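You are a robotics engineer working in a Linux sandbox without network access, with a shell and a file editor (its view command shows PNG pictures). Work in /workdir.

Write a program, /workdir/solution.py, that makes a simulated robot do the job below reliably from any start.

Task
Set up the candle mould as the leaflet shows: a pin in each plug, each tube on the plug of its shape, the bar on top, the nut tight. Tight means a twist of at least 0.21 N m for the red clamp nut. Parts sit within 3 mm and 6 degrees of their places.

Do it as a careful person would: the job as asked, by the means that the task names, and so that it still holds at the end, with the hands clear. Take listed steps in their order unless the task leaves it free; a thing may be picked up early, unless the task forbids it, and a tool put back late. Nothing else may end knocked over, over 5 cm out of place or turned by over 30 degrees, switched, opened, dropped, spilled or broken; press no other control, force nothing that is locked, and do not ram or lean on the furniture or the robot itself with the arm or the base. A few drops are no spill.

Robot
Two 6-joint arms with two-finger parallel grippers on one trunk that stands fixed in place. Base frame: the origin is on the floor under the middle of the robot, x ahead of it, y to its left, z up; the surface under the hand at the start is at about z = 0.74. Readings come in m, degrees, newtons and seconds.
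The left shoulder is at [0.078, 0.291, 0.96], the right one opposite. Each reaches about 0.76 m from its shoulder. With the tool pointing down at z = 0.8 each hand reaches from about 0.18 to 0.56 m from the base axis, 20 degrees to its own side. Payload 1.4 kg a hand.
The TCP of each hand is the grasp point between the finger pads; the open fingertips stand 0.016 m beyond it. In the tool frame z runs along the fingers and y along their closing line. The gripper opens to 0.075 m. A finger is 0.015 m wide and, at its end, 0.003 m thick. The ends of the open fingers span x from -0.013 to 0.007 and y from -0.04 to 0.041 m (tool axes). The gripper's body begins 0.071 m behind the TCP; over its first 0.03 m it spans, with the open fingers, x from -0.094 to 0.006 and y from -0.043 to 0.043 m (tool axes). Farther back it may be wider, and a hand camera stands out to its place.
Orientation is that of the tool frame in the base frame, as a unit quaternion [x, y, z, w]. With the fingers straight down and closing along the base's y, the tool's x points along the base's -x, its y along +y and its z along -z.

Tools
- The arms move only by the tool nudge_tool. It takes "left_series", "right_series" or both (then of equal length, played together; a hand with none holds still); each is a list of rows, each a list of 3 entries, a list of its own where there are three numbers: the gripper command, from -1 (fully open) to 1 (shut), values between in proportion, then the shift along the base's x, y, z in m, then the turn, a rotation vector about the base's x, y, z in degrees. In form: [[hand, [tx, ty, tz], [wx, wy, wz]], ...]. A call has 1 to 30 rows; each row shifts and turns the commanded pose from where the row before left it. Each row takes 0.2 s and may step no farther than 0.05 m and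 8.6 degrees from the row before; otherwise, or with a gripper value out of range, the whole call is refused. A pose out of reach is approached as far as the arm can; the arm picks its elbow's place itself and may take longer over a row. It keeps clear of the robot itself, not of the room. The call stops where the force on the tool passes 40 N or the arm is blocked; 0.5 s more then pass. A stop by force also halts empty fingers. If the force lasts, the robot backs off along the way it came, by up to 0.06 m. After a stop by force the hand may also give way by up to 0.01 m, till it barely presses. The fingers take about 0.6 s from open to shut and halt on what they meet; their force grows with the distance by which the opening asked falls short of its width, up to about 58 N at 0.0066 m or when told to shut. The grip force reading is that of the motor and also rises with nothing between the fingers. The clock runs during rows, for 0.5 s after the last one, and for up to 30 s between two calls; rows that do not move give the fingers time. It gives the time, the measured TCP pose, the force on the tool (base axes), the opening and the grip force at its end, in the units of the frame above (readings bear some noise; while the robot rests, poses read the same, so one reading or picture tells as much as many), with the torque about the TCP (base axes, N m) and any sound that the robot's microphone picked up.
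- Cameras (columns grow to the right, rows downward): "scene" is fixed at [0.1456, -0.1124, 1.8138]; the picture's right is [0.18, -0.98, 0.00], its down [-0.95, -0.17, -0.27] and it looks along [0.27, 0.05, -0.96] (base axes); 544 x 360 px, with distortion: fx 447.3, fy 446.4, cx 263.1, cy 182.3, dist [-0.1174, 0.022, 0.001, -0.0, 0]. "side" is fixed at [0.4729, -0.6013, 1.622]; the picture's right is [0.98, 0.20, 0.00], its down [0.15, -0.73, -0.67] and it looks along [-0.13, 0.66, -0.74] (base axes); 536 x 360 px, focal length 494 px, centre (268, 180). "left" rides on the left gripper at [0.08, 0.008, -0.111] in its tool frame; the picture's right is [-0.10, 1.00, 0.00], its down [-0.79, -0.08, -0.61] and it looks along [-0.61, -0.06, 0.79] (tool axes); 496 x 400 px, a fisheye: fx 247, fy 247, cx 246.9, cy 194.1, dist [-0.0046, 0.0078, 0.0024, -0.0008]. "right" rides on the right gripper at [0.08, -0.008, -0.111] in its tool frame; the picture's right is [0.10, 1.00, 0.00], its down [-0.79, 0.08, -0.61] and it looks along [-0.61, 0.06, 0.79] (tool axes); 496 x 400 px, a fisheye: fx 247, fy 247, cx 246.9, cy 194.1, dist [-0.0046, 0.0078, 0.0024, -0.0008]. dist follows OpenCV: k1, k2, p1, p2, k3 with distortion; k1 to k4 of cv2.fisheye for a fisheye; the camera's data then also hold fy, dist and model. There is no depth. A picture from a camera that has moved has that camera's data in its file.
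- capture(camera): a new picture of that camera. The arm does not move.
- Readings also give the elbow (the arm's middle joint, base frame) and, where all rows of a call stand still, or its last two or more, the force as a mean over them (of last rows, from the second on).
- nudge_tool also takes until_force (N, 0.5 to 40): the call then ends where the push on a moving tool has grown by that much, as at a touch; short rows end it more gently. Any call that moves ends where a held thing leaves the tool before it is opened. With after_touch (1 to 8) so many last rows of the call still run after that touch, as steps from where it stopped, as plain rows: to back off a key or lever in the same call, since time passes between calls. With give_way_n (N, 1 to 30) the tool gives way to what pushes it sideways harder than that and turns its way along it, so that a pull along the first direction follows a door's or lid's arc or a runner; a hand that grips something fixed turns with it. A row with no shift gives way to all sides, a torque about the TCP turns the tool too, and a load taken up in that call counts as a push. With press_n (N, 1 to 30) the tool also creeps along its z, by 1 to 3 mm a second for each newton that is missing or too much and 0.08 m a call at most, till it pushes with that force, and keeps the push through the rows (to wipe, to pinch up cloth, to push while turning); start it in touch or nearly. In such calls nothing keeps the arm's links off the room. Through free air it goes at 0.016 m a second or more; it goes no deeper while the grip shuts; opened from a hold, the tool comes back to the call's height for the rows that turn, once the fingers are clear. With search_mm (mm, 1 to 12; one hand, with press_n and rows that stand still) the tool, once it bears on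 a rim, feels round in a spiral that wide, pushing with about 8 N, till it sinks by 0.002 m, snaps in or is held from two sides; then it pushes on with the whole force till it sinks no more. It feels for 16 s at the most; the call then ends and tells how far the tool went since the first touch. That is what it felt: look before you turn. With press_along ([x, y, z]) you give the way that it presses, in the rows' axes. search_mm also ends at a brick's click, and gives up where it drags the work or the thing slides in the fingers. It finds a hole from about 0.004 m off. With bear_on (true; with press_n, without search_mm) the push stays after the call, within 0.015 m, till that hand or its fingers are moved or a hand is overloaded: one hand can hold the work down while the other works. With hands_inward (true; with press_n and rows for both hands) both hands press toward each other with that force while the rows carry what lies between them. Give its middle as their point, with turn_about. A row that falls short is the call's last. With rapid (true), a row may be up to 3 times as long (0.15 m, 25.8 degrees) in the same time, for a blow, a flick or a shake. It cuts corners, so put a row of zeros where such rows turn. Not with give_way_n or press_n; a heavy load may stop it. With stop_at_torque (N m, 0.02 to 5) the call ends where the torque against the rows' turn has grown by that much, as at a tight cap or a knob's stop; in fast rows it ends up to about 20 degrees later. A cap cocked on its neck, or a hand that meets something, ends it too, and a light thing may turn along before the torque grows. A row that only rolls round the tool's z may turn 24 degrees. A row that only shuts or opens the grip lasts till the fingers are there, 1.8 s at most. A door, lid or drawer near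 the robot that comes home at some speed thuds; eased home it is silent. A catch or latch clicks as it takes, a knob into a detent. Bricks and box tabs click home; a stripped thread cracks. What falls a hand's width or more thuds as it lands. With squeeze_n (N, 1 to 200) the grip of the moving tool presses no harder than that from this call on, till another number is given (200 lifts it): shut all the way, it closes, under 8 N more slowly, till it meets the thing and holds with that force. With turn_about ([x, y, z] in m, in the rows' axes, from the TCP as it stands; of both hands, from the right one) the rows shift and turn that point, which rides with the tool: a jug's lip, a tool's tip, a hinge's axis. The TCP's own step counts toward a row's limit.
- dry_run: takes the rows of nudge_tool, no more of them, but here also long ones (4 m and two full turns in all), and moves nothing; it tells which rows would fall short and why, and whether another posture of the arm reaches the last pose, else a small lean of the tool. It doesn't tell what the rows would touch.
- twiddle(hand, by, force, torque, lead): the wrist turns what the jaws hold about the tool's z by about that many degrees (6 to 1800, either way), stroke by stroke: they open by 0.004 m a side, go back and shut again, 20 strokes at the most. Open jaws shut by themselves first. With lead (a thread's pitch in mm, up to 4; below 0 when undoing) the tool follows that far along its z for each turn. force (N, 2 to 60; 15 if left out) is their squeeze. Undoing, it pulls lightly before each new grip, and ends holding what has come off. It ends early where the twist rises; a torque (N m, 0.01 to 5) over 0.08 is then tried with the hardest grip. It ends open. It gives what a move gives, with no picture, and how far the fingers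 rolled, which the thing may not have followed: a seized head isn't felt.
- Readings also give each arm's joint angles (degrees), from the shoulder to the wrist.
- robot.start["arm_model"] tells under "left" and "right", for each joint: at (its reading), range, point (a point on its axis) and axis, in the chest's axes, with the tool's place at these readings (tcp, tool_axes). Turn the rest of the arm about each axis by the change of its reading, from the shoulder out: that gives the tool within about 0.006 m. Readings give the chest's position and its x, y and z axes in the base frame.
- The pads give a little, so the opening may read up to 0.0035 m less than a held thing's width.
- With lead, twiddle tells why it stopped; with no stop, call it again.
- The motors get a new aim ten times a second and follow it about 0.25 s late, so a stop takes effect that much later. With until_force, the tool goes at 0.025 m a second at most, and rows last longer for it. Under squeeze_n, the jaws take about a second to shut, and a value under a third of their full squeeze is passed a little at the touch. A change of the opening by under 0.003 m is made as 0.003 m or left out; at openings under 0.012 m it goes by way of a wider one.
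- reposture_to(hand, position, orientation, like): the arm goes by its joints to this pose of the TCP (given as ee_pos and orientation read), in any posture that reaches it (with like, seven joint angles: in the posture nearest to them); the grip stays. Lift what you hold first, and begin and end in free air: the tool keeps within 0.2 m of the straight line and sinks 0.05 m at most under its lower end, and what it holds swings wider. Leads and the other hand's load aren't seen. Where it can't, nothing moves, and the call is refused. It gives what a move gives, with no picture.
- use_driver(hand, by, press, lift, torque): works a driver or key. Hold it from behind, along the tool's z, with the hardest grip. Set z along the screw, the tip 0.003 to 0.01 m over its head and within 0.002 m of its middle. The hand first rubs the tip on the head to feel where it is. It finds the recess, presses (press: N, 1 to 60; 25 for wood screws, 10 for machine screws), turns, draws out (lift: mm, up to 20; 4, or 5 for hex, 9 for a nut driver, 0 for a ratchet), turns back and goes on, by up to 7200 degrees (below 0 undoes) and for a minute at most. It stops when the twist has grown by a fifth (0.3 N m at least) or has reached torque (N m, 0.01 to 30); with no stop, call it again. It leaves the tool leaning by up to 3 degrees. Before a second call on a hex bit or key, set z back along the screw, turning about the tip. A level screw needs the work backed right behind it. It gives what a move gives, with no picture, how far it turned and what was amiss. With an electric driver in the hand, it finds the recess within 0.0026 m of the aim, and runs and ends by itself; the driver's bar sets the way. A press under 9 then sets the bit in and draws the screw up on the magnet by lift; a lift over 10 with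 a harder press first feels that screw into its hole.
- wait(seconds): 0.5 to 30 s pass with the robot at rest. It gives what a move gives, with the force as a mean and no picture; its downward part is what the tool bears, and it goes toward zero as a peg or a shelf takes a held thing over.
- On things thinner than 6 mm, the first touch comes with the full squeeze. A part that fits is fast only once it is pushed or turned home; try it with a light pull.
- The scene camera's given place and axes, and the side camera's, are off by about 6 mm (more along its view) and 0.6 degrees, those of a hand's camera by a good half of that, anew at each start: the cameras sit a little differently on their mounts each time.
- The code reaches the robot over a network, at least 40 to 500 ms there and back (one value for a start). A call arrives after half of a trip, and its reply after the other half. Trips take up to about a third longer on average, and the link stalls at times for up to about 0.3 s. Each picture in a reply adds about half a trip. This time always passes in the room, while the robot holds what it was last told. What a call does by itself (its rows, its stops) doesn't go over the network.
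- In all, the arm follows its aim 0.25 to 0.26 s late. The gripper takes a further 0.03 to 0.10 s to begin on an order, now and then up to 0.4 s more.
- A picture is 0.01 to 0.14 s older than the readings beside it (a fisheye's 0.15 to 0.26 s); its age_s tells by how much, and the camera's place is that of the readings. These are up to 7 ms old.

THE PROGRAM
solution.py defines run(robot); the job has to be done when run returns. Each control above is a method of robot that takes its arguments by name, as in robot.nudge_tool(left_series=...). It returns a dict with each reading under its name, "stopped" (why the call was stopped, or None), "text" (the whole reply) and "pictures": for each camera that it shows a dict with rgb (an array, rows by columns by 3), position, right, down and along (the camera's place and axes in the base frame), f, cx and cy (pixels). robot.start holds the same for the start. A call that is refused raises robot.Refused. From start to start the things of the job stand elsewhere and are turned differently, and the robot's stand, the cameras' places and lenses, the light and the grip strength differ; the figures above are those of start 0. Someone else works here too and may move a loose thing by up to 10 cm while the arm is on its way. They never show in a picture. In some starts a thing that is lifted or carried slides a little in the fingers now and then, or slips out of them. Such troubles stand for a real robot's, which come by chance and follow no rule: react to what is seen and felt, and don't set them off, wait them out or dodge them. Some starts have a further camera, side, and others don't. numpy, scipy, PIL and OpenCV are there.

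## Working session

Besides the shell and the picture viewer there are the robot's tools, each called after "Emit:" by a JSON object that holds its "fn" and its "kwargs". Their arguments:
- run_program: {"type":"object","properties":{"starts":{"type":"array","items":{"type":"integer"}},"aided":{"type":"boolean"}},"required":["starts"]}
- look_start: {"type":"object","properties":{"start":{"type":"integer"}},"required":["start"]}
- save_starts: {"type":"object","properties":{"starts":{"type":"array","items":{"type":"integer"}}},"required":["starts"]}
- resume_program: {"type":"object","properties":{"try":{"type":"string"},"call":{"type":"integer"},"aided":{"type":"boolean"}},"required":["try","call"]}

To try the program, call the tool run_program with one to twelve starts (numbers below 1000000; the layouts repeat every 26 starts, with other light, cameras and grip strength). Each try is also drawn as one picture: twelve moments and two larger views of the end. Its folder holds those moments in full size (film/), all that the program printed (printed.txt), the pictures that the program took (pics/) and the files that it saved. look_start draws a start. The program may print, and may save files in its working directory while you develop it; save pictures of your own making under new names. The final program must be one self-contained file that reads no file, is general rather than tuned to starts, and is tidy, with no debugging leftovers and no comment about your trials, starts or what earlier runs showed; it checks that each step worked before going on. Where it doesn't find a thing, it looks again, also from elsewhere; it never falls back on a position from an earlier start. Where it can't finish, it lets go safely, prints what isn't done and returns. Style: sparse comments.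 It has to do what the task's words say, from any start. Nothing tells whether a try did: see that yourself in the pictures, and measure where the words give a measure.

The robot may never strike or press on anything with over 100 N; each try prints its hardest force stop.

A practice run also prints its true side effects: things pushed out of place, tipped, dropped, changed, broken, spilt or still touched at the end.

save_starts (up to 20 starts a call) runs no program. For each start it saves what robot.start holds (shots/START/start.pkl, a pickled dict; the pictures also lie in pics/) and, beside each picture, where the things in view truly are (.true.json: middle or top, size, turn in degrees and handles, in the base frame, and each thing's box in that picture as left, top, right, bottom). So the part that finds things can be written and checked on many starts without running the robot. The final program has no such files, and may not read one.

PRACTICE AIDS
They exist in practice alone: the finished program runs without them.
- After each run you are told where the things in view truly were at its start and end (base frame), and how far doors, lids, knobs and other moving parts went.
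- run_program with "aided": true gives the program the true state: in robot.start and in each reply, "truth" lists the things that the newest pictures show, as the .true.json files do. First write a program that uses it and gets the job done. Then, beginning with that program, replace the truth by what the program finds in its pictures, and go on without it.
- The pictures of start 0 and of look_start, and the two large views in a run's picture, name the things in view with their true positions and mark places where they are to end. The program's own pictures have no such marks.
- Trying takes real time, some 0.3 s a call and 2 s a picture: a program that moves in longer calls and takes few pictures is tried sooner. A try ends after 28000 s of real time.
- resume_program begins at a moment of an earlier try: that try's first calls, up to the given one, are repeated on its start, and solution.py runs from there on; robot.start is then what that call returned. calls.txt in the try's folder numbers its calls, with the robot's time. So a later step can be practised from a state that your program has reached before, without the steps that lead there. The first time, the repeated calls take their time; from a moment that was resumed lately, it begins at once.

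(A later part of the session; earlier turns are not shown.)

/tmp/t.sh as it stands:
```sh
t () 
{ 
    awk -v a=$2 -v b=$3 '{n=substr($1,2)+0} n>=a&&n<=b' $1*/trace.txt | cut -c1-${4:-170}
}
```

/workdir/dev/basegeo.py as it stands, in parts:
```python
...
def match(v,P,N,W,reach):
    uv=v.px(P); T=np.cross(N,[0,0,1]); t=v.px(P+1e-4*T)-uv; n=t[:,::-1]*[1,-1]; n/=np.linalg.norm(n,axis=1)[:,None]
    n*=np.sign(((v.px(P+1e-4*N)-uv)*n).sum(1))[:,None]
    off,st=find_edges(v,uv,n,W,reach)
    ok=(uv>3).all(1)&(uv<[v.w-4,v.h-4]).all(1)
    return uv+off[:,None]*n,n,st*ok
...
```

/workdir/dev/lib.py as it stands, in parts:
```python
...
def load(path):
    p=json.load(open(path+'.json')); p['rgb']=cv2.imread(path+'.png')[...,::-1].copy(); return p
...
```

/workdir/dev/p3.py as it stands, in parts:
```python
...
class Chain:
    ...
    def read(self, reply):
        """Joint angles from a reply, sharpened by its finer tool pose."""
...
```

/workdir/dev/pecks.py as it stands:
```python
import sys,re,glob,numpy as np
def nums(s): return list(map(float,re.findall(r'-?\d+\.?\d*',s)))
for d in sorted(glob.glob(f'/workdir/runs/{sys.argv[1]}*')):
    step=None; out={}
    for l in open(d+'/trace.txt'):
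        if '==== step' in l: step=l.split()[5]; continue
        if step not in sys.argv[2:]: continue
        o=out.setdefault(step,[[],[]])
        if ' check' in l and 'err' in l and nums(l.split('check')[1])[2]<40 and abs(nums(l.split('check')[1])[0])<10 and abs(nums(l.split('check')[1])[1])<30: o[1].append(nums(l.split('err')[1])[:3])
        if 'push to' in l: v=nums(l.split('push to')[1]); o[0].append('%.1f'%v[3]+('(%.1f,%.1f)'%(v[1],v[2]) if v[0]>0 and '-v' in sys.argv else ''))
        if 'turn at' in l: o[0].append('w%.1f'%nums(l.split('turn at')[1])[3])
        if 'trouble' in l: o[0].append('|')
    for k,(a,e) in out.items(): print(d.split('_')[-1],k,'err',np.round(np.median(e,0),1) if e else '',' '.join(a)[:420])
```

```bash
cd /workdir/runs; . /tmp/t.sh; t 024_start6 318 372 230 | grep -v "   line"
```

```text
[319 677s]  push to 13.0 [-0.9 -0.4 20.2 -0.1  0.2  0. ] F [2.8, -2.1, 5.0] true (array([88. , -1. , 22.2]), 0.0, 0) [-4.  2.]/3 | [0. 4.]/3 | [-2.  4.]/3 | [-0. -4.]/3
[320 683s]  turn at 20.2 [  8.8 -10.1  10.5  -1.3  -1.3   0.8] F [-2.1, 2.3, -1.2] Tz 0.05 true (array([100. , -11. ,  14.2]), 1.0, 2) [-4.  2.]/3 | [0. 4.]/3 | [-2.  4.]/3 | [-0.  4.]/3
[321 686s]  push to -1.5 [  8.4 -10.6   9.8  -2.2  -0.8   1. ] F [6.2, 1.7, 2.5] true (array([100. , -11. ,  13.2]), 1.0, 2) [-4.  2.]/3 | [0. 4.]/3 | [-2.  4.]/3 | [-0.  4.]/3
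[322 689s]  push to -2.2 [  9.7 -10.3   6.8  -2.2  -1.2   1.1] F [-0.9, 5.4, 2.7] true (array([102. , -11. ,  11.2]), 1.0, 3) [-4.  2.]/3 | [0. 4.]/3 | [-2.  4.]/3 | [-0.  4.]/3
[323 695s]  turn at 6.8 [  2.1 -16.4   0.4  -2.9   0.2   0.3] F [7.5, -3.8, -1.0] Tz 0.04 true (array([ 91. , -19. ,   1.2]), 0.0, 3) [-2.  2.]/3 | [0. 4.]/3 | [-2.  4.]/3 | [-0.  4.]/3
[323 695s] trouble end of trial
[324 699s] ! bar trials [1, 1, 1, 2]
[325 700s]   travel left [-1.6 -0.7 -1.5 -0.1  0.2 -0. ]
[326 700s]     fit bar q 0.40 sup 34 [-0.1  0.1  1.   5.2 -0.  -0.1]
[326 700s]     fit bar q 0.35 sup 32 [  0.2 -10.2   4.6   3.   -0.1   0.2]
[326 700s]     fit base q 0.55 sup 2 [ 0.3  0.   0.  -0.   0.   0.3]
[326 700s]     fit crown q 0.66 sup 44 [-0.1 -0.4  0.7 -0.2  0.  -0.2]
[326 700s]  check [-0.3 24.9 44.1  0.3 -0.1 -0.5] gap 17.3 hold [-1.7 -0.1  0.   0.   5.2  0.1] err [-88.3   0.8  -1.1] (0.0, 1)
[329 705s]     fit bar q 0.41 sup 35 [ 0.2 -0.1  1.3  4.6  0.   0.2]
[329 705s]     fit bar q 0.40 sup 34 [0.2 0.1 1.4 4.8 0.  0.2]
[329 705s]     fit base q 0.52 sup 2 [-0.6  0.  -0.  -0.  -0.   0.1]
[329 705s]     fit crown q 0.69 sup 43 [ 0.3 -0.   0.5 -0.2  0.1 -0.3]
[329 705s]  check [-1.3 22.1 31.   0.1  0.7  0.4] gap 17.3 hold [-1.9  0.2 -0.3 -0.   4.6 -0.2] err [-88.2   0.1  -0.2] (0.0, 0)
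[334 716s]  push to 13.0 [-0.9 -0.7 20.6 -0.1  0.3  0. ] F [0.0, -0.6, 4.9] true (array([88. , -1. , 22.2]), 0.0, 0) [-4.  2.]/3 | [0. 4.]/3 | [-2.  4.]/3 | [-0.  4.]/3
[335 723s]  turn at 20.6 [ 8.5  2.2 19.8  0.9 -1.4  1.1] F [-5.5, 4.4, 1.3] Tz 0.05 true (array([100. ,   2. ,  24.2]), 1.0, 2) [-4.  2.]/3 | [0. 4.]/3 | [-2.  4.]/3 | [-0.  4.]/3
[336 729s]  turn at 19.8 [ 9.2  1.8 20.   0.6 -1.6  0.3] F [3.3, -1.2, 2.9] Tz -0.05 true (array([100. ,   1. ,  24.2]), 0.0, 2) [-4.  2.]/3 | [0. 4.]/3 | [-2.  4.]/3 | [-0.  4.]/3
[337 736s]  turn at 20.0 [ 8.5 -9.9 11.7 -1.5 -1.6  0.7] F [-3.1, 4.6, -2.1] Tz 0.06 true (array([100. , -11. ,  15.2]), 1.0, 2) [-4.  2.]/3 | [0. 4.]/3 | [-2.  4.]/3 | [-0.  4.]/3
[338 738s]  push to -0.3 [  8.2 -10.4  10.5  -2.2  -1.1   0.8] F [2.0, 2.4, 0.7] true (array([100. , -11. ,  14.2]), 1.0, 2) [-4.  2.]/3 | [-2.  4.]/3 | [-2.  4.]/3 | [-0.  4.]/3
[339 741s]  push to -1.5 [ 10.3 -10.2   5.6  -2.2  -1.4   1. ] F [3.3, 1.9, 3.9] true (array([103. , -11. ,   9.2]), 1.0, 2) [-4.  2.]/3 | [-2.  4.]/3 | [-2.  4.]/3 | [-0.  4.]/3
[342 746s]     fit bar q 0.40 sup 34 [ 0.1 -0.2  1.4  4.  -0.   0.2]
[342 746s]     fit bar q 0.27 sup 26 [ -0.4  -5.9 -14.8  14.5  -0.1  -0.2]
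[342 746s]     fit base q 0.42 sup 2 [-0.2  0.  -0.  -0.  -0.   0.2]
[342 746s]     fit crown q 0.68 sup 41 [ 0.1 -0.1  0.3 -0.2  0.1 -0.2]
[342 746s]  check [-0.9 21.3 30.2  0.   0.9 -0.3] gap 17.3 hold [-1.9  0.1 -0.3 -0.   4.  -0.2] err [-87.8   1.3  -0. ] (-1.0, 1)
[346 755s]  push to 13.0 [-1.   0.2 20.  -0.   0.3  0.2] F [3.8, -1.1, 7.0] true (array([88. ,  0. , 22.2]), 0.0, 0) [-4.  2.]/3 | [-2.  4.]/3 | [-2.  4.]/3 | [-0.  4.]/3
[347 761s]  turn at 20.0 [-4.8  0.5 20.3  0.1  1.2 -0.2] F [-3.1, 1.0, 1.7] Tz 0.04 true (array([82. ,  0. , 20.2]), 0.0, 1) [-4.  2.]/3 | [-2.  4.]/3 | [-2.  4.]/3 | [-2. -4.]/3
[348 768s]  turn at 20.3 [-2.5  1.3 20.8  0.3  0.7 -0.4] F [5.3, -3.3, 2.7] Tz -0.03 true (array([85. ,  0. , 21.2]), -1.0, 1) [-4.  2.]/3 | [-2.  4.]/3 | [-2.  4.]/3 | [2. 4.]/3
[349 774s]  turn at 20.8 [ 8.4 -9.9 14.4 -1.6 -1.4  1.1] F [-1.5, 1.1, -0.9] Tz 0.14 true (array([ 99. , -10. ,  18.2]), 1.0, 2) [-4.  2.]/3 | [-2.  4.]/3 | [-2.  4.]/3 | [-0. -6.]/5
[350 777s]  push to 2.4 [  8.9 -10.1   9.2  -1.7  -1.4   1.7] F [4.7, -0.1, 4.2] true (array([101. ,  -9. ,  13.2]), 2.0, 2) [-4.  2.]/3 | [-2.  4.]/3 | [-2.  4.]/3 | [-0. -6.]/5
[351 780s]  push to -2.8 [10.7 -9.8  5.5 -1.8 -1.6  2. ] F [0.0, 3.7, 3.6] true (array([103. ,  -8. ,  11.2]), 3.0, 3) [-4.  2.]/3 | [-2.  4.]/3 | [-2.  4.]/3 | [ 2. -6.]/5
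[354 785s]     fit bar q 0.38 sup 32 [ 0.2 -0.3  1.7  3.4  0.   0.4]
[354 785s]     fit bar q 0.25 sup 25 [ -0.4  -5.9 -15.   14.5  -0.1  -0.1]
[354 785s]     fit base q 0.48 sup 2 [-0.2  0.  -0.  -0.  -0.   0.1]
[354 785s]     fit crown q 0.65 sup 40 [ 0.1  0.2  0.6 -0.1  0.1 -0.2]
[354 785s]  check [-2.4 22.1 30.4  0.1  0.8  0.2] gap 17.3 hold [-2.   0.2 -0.6 -0.1  3.4 -0.4] err [-88.3   0.1  -0.8] (0.0, 0)
[359 795s]  push to 13.0 [-1.4 -3.7 20.4 -0.6  0.5  0.1] F [4.6, -3.0, 5.7] true (array([87. , -4. , 22.2]), 0.0, 1) [-4.  2.]/3 | [-2.  4.]/3 | [-2.  4.]/3 | [-2. -2.]/2
[360 802s]  turn at 20.4 [ 8.6 -9.9 11.5 -1.2 -1.8  0.7] F [-3.4, 3.9, -0.3] Tz 0.03 true (array([100. , -11. ,  17.2]), 1.0, 3) [-4.  2.]/3 | [-2.  4.]/3 | [-2.  4.]/3 | [-0.  4.]/3
[361 805s]  push to -0.5 [  8.  -10.7  10.7  -2.6  -1.    0.8] F [4.0, 2.5, 1.9] true (array([100. , -11. ,  15.2]), 1.0, 3) [-4.  2.]/3 | [-2.  4.]/3 | [-2.  4.]/3 | [-0.  4.]/3
[362 807s]  push to -1.3 [  8.9 -10.4   8.9  -2.4  -1.1   0.8] F [-2.9, 4.7, 1.3] true (array([101. , -11. ,  13.2]), 1.0, 3) [-4.  2.]/3 | [-2.  4.]/3 | [-2.  4.]/3 | [-0.  4.]/3
[363 814s]  turn at 8.9 [ 15.  -10.5   0.8  -1.5  -2.4   0.9] F [6.6, -1.3, -0.3] Tz -0.03 true (array([106. , -11. ,   6.2]), 1.0, 4) [-4.  2.]/3 | [-2.  4.]/3 | [-2.  4.]/3 | [-0.  4.]/3
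[365 817s] ! moved wick bar [0.491, 0.151, 0.841] -> [0.492, 0.152, 0.835] -89.0 -89.0 tilt 0
[365 817s]   gap 25.0 -> 25.3 force 0.1
[367 820s]     fit base q 0.37 sup 6 [-0.9  0.  -0.3 -0.  -0.  -0.3]
[367 820s]     fit crown q 0.39 sup 40 [-0.1  1.2  0.2  0.1 -0.   0.3]
[367 820s]     fit bar q 0.19 sup 21 [ 2.   0.1 -0.3  0.2  0.1  1.2]
[369 822s]     fit base q 0.40 sup 8 [ 0.7 -0.  -0.4  0.   0.   0.1]
[369 822s]     fit crown q 0.45 sup 52 [-0.2 -0.5  0.7 -0.1  0.1 -0. ]
[369 822s]     fit bar q 0.25 sup 26 [ 2.3 -1.   0.4  0.4  0.1  1.2]
[370 825s] ! trouble the bar is not on the mould
[372 827s]     fit pin block q 0.80 sup 70 [ 0.  -0.  -0.2  0.1 -0.  -0. ]
[372 827s]     fit bar q 0.42 sup 38 [ 6.9 11.3  0.  -0.   0.   2.5]
[372 827s]     fit bar q 0.17 sup 20 [-4.2  4.1  0.  -0.   0.   5.5]
[372 827s]     fit bar q 0.17 sup 21 [ 1.4 -0.7 -0.1 -0.   0.  -1.5]
[372 827s]     fit bar q 0.22 sup 27 [ 3.5 -5.6  0.2  0.   0.   2.7]
```

```bash
cd /workdir/runs; . /tmp/t.sh; t 024_start14 178 196 200; cd ../dev; python3 show.py 024_start14 189 194 196 226 -z 1.0 -n 4 -r
```

```text
[178 407s]   travel left [-1.4  1.1 -2.3 -0.1  0.2  0.1]
[179 407s]     fit oval tube q 0.58 sup 42 [ 0.6 -0.5 -1.1  0.2  0.1 -3.3]
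[180 410s]    line True [ 0.2 -1.1 -0.5 -0.2  0.1 -0.1]
[181 410s]     fit oval tube q 0.58 sup 39 [-0.3 -0.9 -0.6  0.3  0.1  0.3]
[181 410s] grasp oval tube cost 4.0 left tilt 40 pinch [ 0.  0. 52.] 
[182 413s]    line True [ 0.4 -0.3 -0.2 -0.2 -0.  -0.2]
[183 413s]     fit oval tube q 0.63 sup 31 [ 0.  -1.1 -0.4  0.2  0.1  0.4]
[184 416s]   gap 0.0 -> 36.2 force 28.7
[185 419s]    line True [ 1.3  0.3  2.5  0.2 -0.5  0.3]
[186 422s]    line True [ 0.3  0.2 -0.4  0.1 -0.   0. ]
[187 422s]     fit oval tube q 0.58 sup 31 [  3.2   4.7 -26.3   0.1  -0.3   0.1]
[187 422s]  check [326.1 -51.4   4.7  -1.3  -0.4  57.8] gap 35.6 hold [13.4  0.1 22.6  0.1 -0.3 -0.2] err [-1.5  1.1  0.5] (239.0, 1)
[188 428s]   travel left [ 0.3 -2.   1.3 -0.2 -0.3  0. ]
[189 428s]     fit oval tube q 0.69 sup 37 [ 0.5 -0.2 -0.3 -0.   0.4  0.1]
[189 428s]     fit base q 0.79 sup 53 [-0.5 -0.1  2.1 -0.2  0.   0.4]
[189 428s]     fit crown q 0.52 sup 27 [ 0.1  0.   0.1 -0.   0.1 -0.1]
[189 428s]  check [ -2.5  -1.  104.1   0.    0.2  -0.2] gap 35.6 hold [12.9 -0.1 23.5  0.   0.2 -0.3] err [-0.4  1.  -0.1] (181.0, 1)
[190 433s] ! slip [('oval moul', [0.518, -0.046, 0.802], 19)] hand [516.7 -55.3 947.1]
[190 433s] STOP stopped in row 11 (left hand): the held thing left the tool; the commanded pose is now the measured one
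[190 433s]    line False [ 3.4 -3.2 19.3 -0.9 -1.3  0.3]
[191 435s]    line True [ 3.9 -2.6  6.8 -0.7 -1.1  0.2]
[192 438s]    line True [-0.6 -0.3 -0.2  0.1 -0.1 -0.1]
[192 438s] ! trouble the oval tube slipped out of the fingers
[193 439s]   gap 0.0 -> 0.0 force 19.3
[194 442s]    line True [-0.9 -0.3 -2.   0.2  0.2 -0.1]
[195 442s]     fit pin block q 0.81 sup 72 [ 0.  -0.  -0.2  0.   0.  -0.1]
[195 442s]     fit nut q 0.87 sup 44 [ 0.   0.1  0.   0.   0.  -0.1]
[195 442s]     fit round tube q 0.69 sup 62 [-0.3 -1.9 -0.1  0.1  0.  -0.1]
[195 442s]     fit hexagonal tube q 0.77 sup 54 [-0.2 -0.2  0.   0.   0.   0.1]
```

```bash
cd /workdir/runs; python3 - <<'E'
import glob,re
for d in sorted(glob.glob('0[12]*')):
    try: L=open(d+'/trace.txt').read().split('\n')
    except: continue
    g='';last=0;n=0
    for l in L:
        if ' grasp ' in l and 'cost' in l: g=l.split('] ',1)[1]; last=0; n=0
        if ' check' in l and 'hold' in l:
            n+=1; v=list(map(float,re.findall(r'-?\d+\.?\d*',l.split('hold')[1])[:3])); m=(v[0]**2+v[2]**2)**.5
            if abs(m-last)>6: print(d,l.split(']')[0],g[:70],'check#',n,v)
            last=m
        if 'left the tool' in l and 'STOP' in l: print(d,l[:50],g[:70],'SLIP after check#',n)
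E
. /tmp/t.sh; t 024_start6 236 247 200
```

```text
015_start8 [417 821s] STOP stopped in row 11 (right hand): th  SLIP after check# 0
015_start8 [422 832s] STOP stopped in row 12 (right hand): th  SLIP after check# 0
015_start8 [432 854s] STOP stopped in row 13 (right hand): th  SLIP after check# 0
015_start8 [437 865s] STOP stopped in row 13 (right hand): th  SLIP after check# 0
015_start8 [442 875s] STOP stopped in row 7 (right hand): the  SLIP after check# 0
019_start8 [336 996s] STOP stopped in row 8 (right hand): the  SLIP after check# 0
020_start10 [78 202s grasp oval tube cost 2.0 left tilt 30 pinch [ 0.  0. 45.] rough check# 2 [-13.7, -0.9, 11.2]
020_start18 [67 158s grasp pin cost 1.2 left tilt 35 pinch [ 0.  0. 55.]  check# 1 [8.7, -0.4, 3.3]
020_start2 [166 359s] STOP stopped in row 7 (left hand): the  grasp square tube cost 2.7 left tilt 30 pinch [ 0.  0. 45.]  SLIP after check# 0
021_start0 [591 1412s] STOP stopped in row 13 (left hand): th grasp nut cost 2.6 left tilt 15 pinch [ 0.   0.  11.8]  SLIP after check# 0
021_start0 [602 1438s] STOP stopped in row 13 (left hand): th grasp nut cost 2.6 left tilt 15 pinch [ 0.   0.  11.8]  SLIP after check# 0
022_start19 [64 166s grasp square tube cost 7.3 left tilt 60 pinch [ 0.  0. 60.] rough check# 1 [-6.1, -0.1, -1.2]
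022_start2 [226 480s] STOP stopped in row 10 (left hand): the grasp hexagonal tube cost 3.6 left tilt 45 pinch [ 0.  0. 52.]  SLIP after check# 0
022_start3 [174 367s] STOP stopped in row 8 (right hand): the grasp oval tube cost 5.6 right tilt 40 pinch [ 0.  0. 59.]  SLIP after check# 0
022_start3 [255 532s] STOP stopped in row 15 (right hand): th grasp hexagonal tube cost 2.6 right tilt 45 pinch [ 0.  0. 45.]  SLIP after check# 1
024_start14 [187 422s grasp oval tube cost 4.0 left tilt 40 pinch [ 0.  0. 52.]  check# 1 [13.4, 0.1, 22.6]
024_start14 [190 433s] STOP stopped in row 11 (left hand): the grasp oval tube cost 4.0 left tilt 40 pinch [ 0.  0. 52.]  SLIP after check# 2
024_start4 [83 212s grasp square tube cost 11.2 left tilt 63 pinch [ 0.  0. 63.] rough check# 2 [-13.9, 0.9, 12.9]
[236 476s]     fit pin block q 0.80 sup 70 [-0.   0.  -0.2  0.1 -0.   0. ]
[236 476s]     fit nut q 0.79 sup 39 [ 0.4 -2.3 -0.1  0.   0.   0.1]
[237 478s]   gap 34.0 -> 34.4 force 0.2
[238 482s]   travel left [-1.5  1.5 -2.9  0.1  0.3  0. ]
[239 482s]     fit bar q 0.83 sup 83 [-1.9 -0.8 -0.9 -0.2 -0.   0. ]
[239 482s]     fit nut q 0.83 sup 30 [-0.7 -0.6  0.2  0.   0.  -0.4]
[240 484s] ! moved wick bar [0.395, 0.036, 0.745] -> [0.407, 0.119, 0.745] -90.0 -90.0 tilt 0
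[240 484s]    line True [-0.5  0.9 -1.2  0.3  0.2 -0.2]
[241 484s]     fit bar q 0.46 sup 41 [13.3 -7.1  0.2 -0.1  0.  -0.4]
[241 484s]     fit bar q 0.24 sup 13 [  1.4  -1.1  -0.3  -0.    0.  -17.6]
[241 484s]     fit bar q 0.35 sup 36 [-0.7 -3.4  0.5 -0.1  0.   0.7]
[241 484s]     fit bar q 0.10 sup 7 [-0.8 -1.4 -0.6  0.1 -0.  -0.7]
[241 484s]     fit nut q 0.81 sup 36 [ 0.7 -1.7  1.  -0.   0.1 -0.1]
[242 486s]   gap 34.0 -> 34.4 force 0.1
[243 488s]   travel left [-2.3  0.4 -3.   0.3  0.4  0.2]
[244 488s]     fit bar q 0.42 sup 42 [ 0.6  1.3 -0.  -0.1  0.   0.1]
[244 488s]     fit bar q 0.42 sup 42 [-2.2  1.7  0.  -0.1 -0.  -3.8]
[244 488s]     fit bar q 0.37 sup 45 [-5.3 -4.6  0.1  0.1 -0.  -3.7]
[244 488s]     fit bar q 0.33 sup 17 [11.5 11.1 -0.4  0.   0.1 -7.6]
[244 488s]     fit nut q 0.83 sup 27 [0.  1.  0.6 0.  0.  0.3]
[245 490s]    line True [-2.3  0.4 -0.9  0.3  0.5  0. ]
[246 490s]     fit bar q 0.44 sup 44 [-0.7 -1.2 -0.1 -0.1 -0.  -0.1]
[246 490s]     fit bar q 0.10 sup 8 [-1.1  2.4  0.8 -0.1  0.  -1.3]
[246 490s]     fit bar q 0.36 sup 43 [-5.1 -3.8  0.2  0.  -0.  -3.8]
[246 490s]     fit bar q 0.10 sup 9 [-0.5  3.4 -0.5  0.1  0.  -1.9]
[246 490s]     fit nut q 0.80 sup 29 [-0.2 -0.9  0.8 -0.   0.  -0. ]
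[247 492s]    line True [-1.1  1.4 -1.3  0.2  0.2 -0.1]
[247 492s] grasp bar cost 3.8 left tilt 15 pinch [0.  0.  8.8] 
```

```bash
cd /workdir/runs; python3 - <<'E'
import glob,re,numpy as np
for name in ('bar','nut','round tube','square tube','oval tube','hexagonal tube','pin block'):
  o=[]
  for d in sorted(glob.glob('024*')):
    best={}
    for l in open(d+'/trace.txt'):
        m=re.match(r'\[(\d+) .*fit %s q ([\d.]+) sup (\d+)'%name,l)
        if m and int(m[1])>30: best[int(m[1])]=max(best.get(int(m[1]),(0,0)),(float(m[2]),int(m[3])))
    o+=[(q,s,d[9:],c) for c,(q,s) in best.items() if not (name=='bar' and d.endswith('t6') and c>239) and not ('oval' in name and d.endswith('t14') and c>189)]
  o.sort(); print(name,len(o),np.percentile([x[0] for x in o],[1,5,20,50]).round(2),o[:7])
E
. /tmp/t.sh; t 024_start3 214 226 200; python3 ../dev/pecks.py 024 set_pin set_tube start_nut
```

```text
bar 272 [0.43 0.57 0.72 0.79] [(0.39, 37, '4', 373), (0.41, 39, '4', 388), (0.42, 40, '4', 371), (0.43, 41, '4', 377), (0.46, 56, '4', 41), (0.48, 35, '4', 367), (0.49, 57, '4', 364)]
nut 308 [0.54 0.63 0.72 0.8 ] [(0.51, 25, '12', 54), (0.53, 27, '3', 248), (0.54, 27, '3', 104), (0.54, 27, '3', 127), (0.54, 27, '3', 194), (0.54, 27, '7', 255), (0.55, 28, '3', 153)]
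round tube 187 [0.44 0.51 0.57 0.65] [(0.32, 29, '0', 34), (0.44, 25, '14', 154), (0.44, 26, '4', 216), (0.44, 38, '0', 182), (0.45, 17, '10', 217), (0.46, 37, '0', 184), (0.47, 41, '6', 189)]
square tube 150 [0.5  0.6  0.65 0.71] [(0.44, 17, '4', 80), (0.5, 18, '4', 83), (0.5, 34, '10', 69), (0.55, 48, '7', 141), (0.56, 46, '4', 178), (0.59, 27, '9', 142), (0.6, 32, '10', 67)]
oval tube 170 [0.48 0.54 0.62 0.7 ] [(0.4, 23, '4', 41), (0.45, 16, '10', 78), (0.49, 22, '4', 39), (0.49, 38, '4', 267), (0.5, 39, '10', 239), (0.51, 26, '10', 224), (0.51, 39, '10', 215)]
hexagonal tube 178 [0.52 0.58 0.65 0.74] [(0.48, 35, '8', 182), (0.5, 26, '10', 273), (0.53, 23, '0', 219), (0.54, 25, '12', 235), (0.54, 29, '10', 271), (0.54, 37, '11', 243), (0.54, 39, '7', 249)]
pin block 251 [0.52 0.6  0.72 0.77] [(0.43, 27, '7', 65), (0.5, 27, '7', 92), (0.52, 23, '10', 140), (0.52, 24, '10', 142), (0.52, 39, '7', 37), (0.55, 32, '7', 94), (0.55, 39, '7', 97)]
[214 455s]    line True [-0.5 -0.3 -1.1 -0.2  0.1  0.1]
[215 458s]    line True [-0.   0.4  1.6 -0.2  0.   0. ]
[215 458s]  push to 7.0 [0.2 0.1 8.7 0.  0.2 0. ] F [-1.5, -0.5, 0.5]
[216 460s]    line True [-0.7 -0.9  7.3 -0.1 -0.1 -0.2]
[216 460s]  push to -3.3 [-1.   0.7  4.  -0.1  0.1 -0.2] F [-2.2, 0.9, 2.3]
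[217 463s]    line True [ 0.   0.3  8.4 -0.2 -0.1  0. ]
[217 463s]  push to -5.0 [ 0.1 -0.1  3.4 -0.1  0.2  0. ] F [1.6, 0.1, 3.8]
[219 466s]   gap 53.0 -> 52.9 force 0.1
[220 469s]    line True [-0.4  0.  -2.1 -0.1  0.2  0.2]
[221 469s]     fit base q 0.51 sup 11 [-0.9 -0.1 -0.  -0.   0.  -0. ]
[221 469s]     fit crown q 0.37 sup 25 [-0.   0.4  0.   0.3  0.  -0. ]
[221 469s]     fit round tube q 0.63 sup 52 [-0.4  1.8  4.5 -1.8 -0.3 -0.2]
[221 469s] ! trouble the round tube sits too high
[222 473s]    line True [-0.5  0.1 -1.9 -0.   0.2  0.3]
[223 473s]     fit pin block q 0.80 sup 70 [ 0.   0.  -0.2  0.2  0.  -0. ]
[223 473s]     fit bar q 0.81 sup 99 [-0.   0.   0.1 -0.  -0.  -0. ]
[223 473s]     fit nut q 0.55 sup 28 [ 0.   0.1 -0.1 -0.  -0.  -0.1]
[224 475s]   gap 62.0 -> 61.9 force 0.0
[225 478s]   travel left [-0.8  0.5 -2.1  0.2  0.2 -0.2]
[226 478s]     fit base q 0.55 sup 12 [ 0.4 -0.5 -0.1 -0.   0.   0. ]
[226 478s]     fit crown q 0.39 sup 27 [-0.1  0.5  0.3  0.2  0.  -0. ]
[226 478s]     fit round tube q 0.68 sup 53 [ 0.2 -0.2  0.2 -0.2 -0.1 -0.4]
start0 set_pin err [-0.1  0.  -0.6] 10.1 -1.1 10.6 -0.6 8.8 -1.0 6.4 -1.6
start0 set_tube err [-0.4 -0.4 -0.5] 9.1 0.9 7.3 -0.8 7.1 -0.2 7.5 0.1
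start0 start_nut err [-0.3  0.1  0.4] 12.0 7.8 w6.6 w8.5 w8.3
start1 set_pin err [ 0.   0.4 -0.2] 7.3 -0.2 6.9 -0.3 7.1 -0.7 6.6 -1.0
start1 set_tube err [-0.5  0.3 -0.6] 15.0 w8.1 -0.8 8.5 -0.0 8.8 0.6 7.1 1.4
start1 start_nut err [-0.6  0.2  0.7] 12.2 8.1 w7.4 w9.1 w8.1
start10 set_pin err [-0.1 -0.6 -1.2] 1.0 -1.5 8.3 -1.6 9.9 -0.8 7.5 -0.7 8.5 -1.8
start10 set_tube err [-0.2 -0.4 -0.6] 13.5 w5.2 -0.0 7.8 -0.4 8.2 -0.4 10.5 0.1
start10 start_nut err [ 0.5 -0.4  0. ] 7.8 w6.3 w9.0 w8.0
start11 set_pin err [ 0.6 -0.8 -0.2] 7.9 -0.5 9.1 -0.9 14.0 7.6 -0.0 4.7 -0.6
start11 set_tube err [ 0.5 -0.1  1.6] 5.8 -0.7 8.2 1.6 1.6 6.4 1.1 6.1 1.5 1.4
start11 start_nut err [0.6 1.3 0.6] 7.3 w6.6 w8.1 w7.0
start12 set_pin err [ 0.4 -0.6 -1.1] 6.5 -1.3 8.5 -1.1 10.2 -0.2 8.4 -0.2
start12 set_tube err [0.5 0.2 0.8] 9.4 1.1 17.1 w8.7 1.7 1.6 6.7 0.4 7.4 1.3
start12 start_nut err [0.6 0.4 0.3] 12.0 12.2 12.0 10.8 12.1 13.1 12.3 12.0 12.0 11.7 11.9 12.0 | 12.4 12.4 12.3 7.9 w6.5 w7.9 w6.9
start14 set_pin err [ 0.4 -0.5  0.1] 9.3 -1.1 8.5 -1.3 8.7 -0.3 15.8 13.7 6.9 -0.3
start14 set_tube err [-0.8  0.3  0.2] 6.6 0.0 | | | | | |
start3 set_pin err [ 0.4 -0.9 -0.2] 9.1 -0.5 10.6 0.3 9.6 0.8 7.7 -0.1
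start3 set_tube err [0.2 0.  0.4] 7.8 -0.2 6.3 5.4 5.4 w5.2 4.8 4.6 8.7 4.0 3.4 | 6.8 1.6 1.5 10.8 0.4
start3 start_nut err [0.2 0.7 0.6] 11.2 7.2 w6.9 w9.3 w8.9
start4 set_pin err [-0.2  0.8 -0.1] 1.6 15.5 7.1 -0.2 7.7 0.1 10.3 -0.4 12.3 10.5 -0.8
start4 set_tube err [-0.1  0.3  0.1] 6.0 -0.5 7.9 -0.3 6.5 -0.3 6.3 0.9
start4 start_nut err [1.3 0.5 0.8] 12.9 12.7 12.1 12.5 12.6 11.7 12.8 12.8 9.0 w6.7 w9.3 w8.6
start6 set_pin err [ 0.5 -0.1 -1.1] 10.9 0.7 8.8 -2.0 6.7 -1.0 7.1 -0.9
start6 set_tube err [ 0.1 -0.2  1.2] 8.4 -1.2 5.6 2.7 2.5 8.1 1.2 11.9 w3.6 0.8
start7 set_pin err [ 0.4 -0.2 -0.5] 6.7 -0.2 6.7 -1.1 7.4 -1.0 8.3 -1.4
start7 set_tube err [0.2 0.2 0.2] 8.8 0.7 7.4 -0.2 8.2 0.2 4.8 0.1
start7 start_nut err [0.9 1.2 1.1] 7.9 w6.7 w9.3 w7.8
start8 set_pin err [ 0.2 -0.4 -0.6] 9.5 -0.7 5.8 -0.4 6.5 -0.5 6.5 0.2
start8 set_tube err [ 0.   0.1 -0.6] 15.1 w9.5 -0.6 6.8 -0.0 8.6 1.1 7.3 -0.4
start8 start_nut err [-2.  -1.5  0. ] 12.0 11.9 11.9 11.9 7.8 w6.6 w8.3 w7.6
start9 set_pin err [ 0.4  0.  -0.7] 9.9 -0.7 7.0 -0.7 6.9 -1.0 7.7 -1.9
start9 set_tube err [ 0.6  0.2 -1. ] 8.5 -0.5 11.0 1.6 1.4 9.3 -0.6 9.9 -0.8
start9 start_nut err [-0.9  1.   0.6] 12.5 12.4 12.4 12.6 12.4 11.9 7.9 w6.3 w9.4 w8.2
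```

```bash
cd /workdir/dev; python3 show.py 024_start6 241 246 -z 1.2 -n 2; cp /tmp/a.png /tmp/a1.png; python3 show.py 024_start4 41 364 373 -z 1.2 -n 3; cp /tmp/a.png /tmp/a2.png; grep -h "left \[" ../runs/024_start3/trace.txt | cut -c1-200; python3 - <<'E'
import pickle
l,_=pickle.load(open('/workdir/runs/024_start3/log.pkl','rb'))
for c in (186,192,217,221): print(c,[(t['name'],t['centre'],t['tilt']) for t in l[c][2]['truth'] if 'round' in t['name'] or 'oval' in t['name']])
E
python3 pecks.py 024 set_bar
```

```text
[1 6s]   travel left [ 0.3 -0.6 -0.3 -0.  -0.1 -0.2]
[6 24s]   travel left [ 0.5  1.1 -1.3 -0.   0.1  0.3]
[8 27s]   travel left [ 0.5 -0.5  0.3  0.   0.  -0.1]
[10 32s]   travel left [-1.9 -0.  -1.4  0.1  0.4  0.1]
[12 35s]   travel left [-0.1  0.8 -0.6 -0.2  0.1 -0. ]
[14 41s]   travel left [ 1.4 -1.3  3.3 -0.4 -0.6 -0.2]
[16 46s]   travel left [-0.3 -0.6  0.7 -0.3  0.  -0.2]
[18 56s]   travel left [-0.1  0.1 -0.9 -0.   0.1 -0. ]
[53 130s] left [ 0.1 -0.2 -0.  -1.1 -0.2  0. ] (array([0. , 1. , 0.2]), 15.0, 2)
[77 173s] left [ 0.1 -0.  -0.   0.  -1.2  0. ] (array([-1. , -1. ,  0.2]), 15.0, 1)
[103 221s] left [ 0.2 -0.4 -0.1 -2.7 -1.7  0. ] (array([-1. ,  2. ,  0.2]), 15.0, 3)
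[126 265s] left [-0.  -0.  -0.   0.1 -0.3 -0. ] (array([-1. ,  1. ,  0.2]), 15.0, 2)
[131 284s]   travel left [-1.4 -0.1 -0.   0.   0.2  0.1]
[141 302s]   travel left [ 0.6 -1.3  5.5 -0.4 -0.6 -0.1]
[152 321s] left [ 0.4 -0.5  0.2 -0.4  0.  -0.5] (array([0. , 0. , 0.2]), 90.0, 0)
[155 331s]   travel left [ 0.4 -0.1 -1.1  0.2  0.1 -0.3]
[193 408s] left [ 0.2  0.   0.5 -0.4 -0.2 -1.3] (array([-0. , -0. ,  0.2]), 180.0, 0)
[198 426s]   travel left [-0.4 -0.2  0.  -0.1  0.1 -0. ]
[208 445s]   travel left [ 0.5 -0.9  8.  -0.2 -0.9 -0.1]
[225 478s]   travel left [-0.8  0.5 -2.1  0.2  0.2 -0.2]
[235 494s]   travel left [ 0.5 -0.6 -0.3 -0.2  0.2 -0.2]
[247 516s] left [ 0.9  0.1  1.1  0.   0.3 -0.3] (array([0. , 0. , 0.2]), 14.0, 0)
[250 526s]   travel left [-1.2 -1.5 -0.9 -0.2  0.2  0.1]
[275 579s] left [ 0.8 -0.3 -0.1  0.  -0.2  0.5] (array([0. , 0. , 0.2]), 60.0, 0)
[357 789s] left [-0.6 -0.3  0.1  0.   0.1 -0.2] (array([-1. , -1. ,  0.2]), 180.0, 0)
[389 849s] left [-0.1  0.1  7.4 -0.3  0.   0.1] (array([-0. ,  0. ,  7.7]), -86.0, 0)
[519 1187s] left [-0.2 -0.2 -0.5 -0.1 -0.   0.1] (array([ 0. ,  0. , -0.3]), -26.0, 0)
186 [('round mould tube', [0.472, 0.197, 0.775], 0), ('oval mould tube', [0.53, -0.048, 0.795], 0)]
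192 [('round mould tube', [0.472, 0.197, 0.775], 0), ('oval mould tube', [0.53, -0.049, 0.795], 0)]
217 [('round mould tube', [0.53, 0.096, 0.798], 2), ('oval mould tube', [0.53, -0.049, 0.795], 0)]
221 [('round mould tube', [0.53, 0.096, 0.798], 2), ('oval mould tube', [0.53, -0.049, 0.795], 0)]
start0 set_bar err [ 0.   0.  -0.2] 16.1 w8.4 -1.0 | 15.7 w9.5 1.7 -0.2 | 19.1 w19.3 w12.8 0.1 | 15.1 9.2 8.3 w5.0 0.1 | 15.3 10.1 9.0 w5.5 0.6
start1 set_bar err [ 0.   0.7 -0.5] 18.8 w17.7 w9.4 2.7 -1.9 | 7.2 -0.9 | 13.0 0.4 | 9.9 -0.4 | 13.8 -0.4
start10 set_bar err [ 0.5  0.2 -0.5] 20.9 w20.9 w7.4 -0.6 | 20.4 w8.2 -0.0 | 18.2 w18.2 w14.7 8.9 7.6 w5.4 0.7 | 18.2 w18.8 w3.7 -0.6 | 19.9 w19.2 w6.3 -0.8
start11 set_bar err [1.  0.4 1. ] 19.6 w20.0 w11.6 1.5 | 21.5 w13.2 6.6 0.2 | 19.9 w20.4 w10.5 2.8 0.5 | 12.3 1.4 | 7.8 0.6
start12 set_bar err [0.6 0.2 0.9] 20.1 w20.4 w19.3 w17.8 19.9 w9.6 2.5 -0.5 | 13.5 2.3 0.6 | 21.8 w21.2 19.7 w18.6 w9.2 0.3 | 21.2 w20.7 w11.5 1.3 | 19.3 w19.9 w18.7 w19.3 19.1 w19.3 w10.5 2.1 -0.2
start3 set_bar err [-0.4  0.4 -0.4] 19.4 w19.2 w17.9 w19.7 19.4 w19.5 w6.7 -0.1 | 19.3 w7.7 4.7 0.4 | 19.7 w18.4 w6.7 0.0 | 18.9 w6.2 0.1 | 18.2 w6.0 -0.6
start4 set_bar err [ 1.4 -0.4 -1.1] | -0.3 20.1 w18.5 w17.4 w18.8 20.8 w18.8 w10.2 -0.3
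start6 set_bar err [-88.2   0.4  -0.8] 19.6 w13.5 13.8 12.0 w7.0 -1.3 | 20.2 w14.6 11.3 9.8 w3.1 2.4 1.2 | 20.5 w20.7 w12.6 7.9 2.2 | 20.6 w19.7 w20.3 w19.6 20.2 w10.5 9.8 6.8 w0.4 | 20.6 w19.8 w20.0 w11.7 10.5 5.6 20.0 w20.3 w20.8 w14.4 9.2 5.5 20.4 w11.5 10.7 8.9 w0.8 | | | | | |
start7 set_bar err [-0.6  0.1 -0.7] 18.8 w17.5 w2.6 -0.1 | 17.5 w7.6 0.8 | 20.4 w14.9 1.2 | 21.0 w20.2 w17.0 w11.9 7.0 2.2 | 18.8 w8.9 -0.4
start8 set_bar err [ 0.   0.3 -1. ] 21.1 w19.8 w18.3 w18.2 18.9 w18.7 w7.1 -0.8 | 18.7 w8.9 3.2 -0.1 | 18.9 w18.5 w17.2 w6.9 0.2 | 19.4 w10.5 3.2 0.8 | 19.4 w21.0 21.5 w12.5 5.4 -0.2
start9 set_bar err [ 0.3  0.7 -0.5] 8.8 -0.7 | 12.0 0.7 | 14.9 2.8 -1.8 | 13.3 3.5 -0.5 | 15.5 w4.1 -0.5
```

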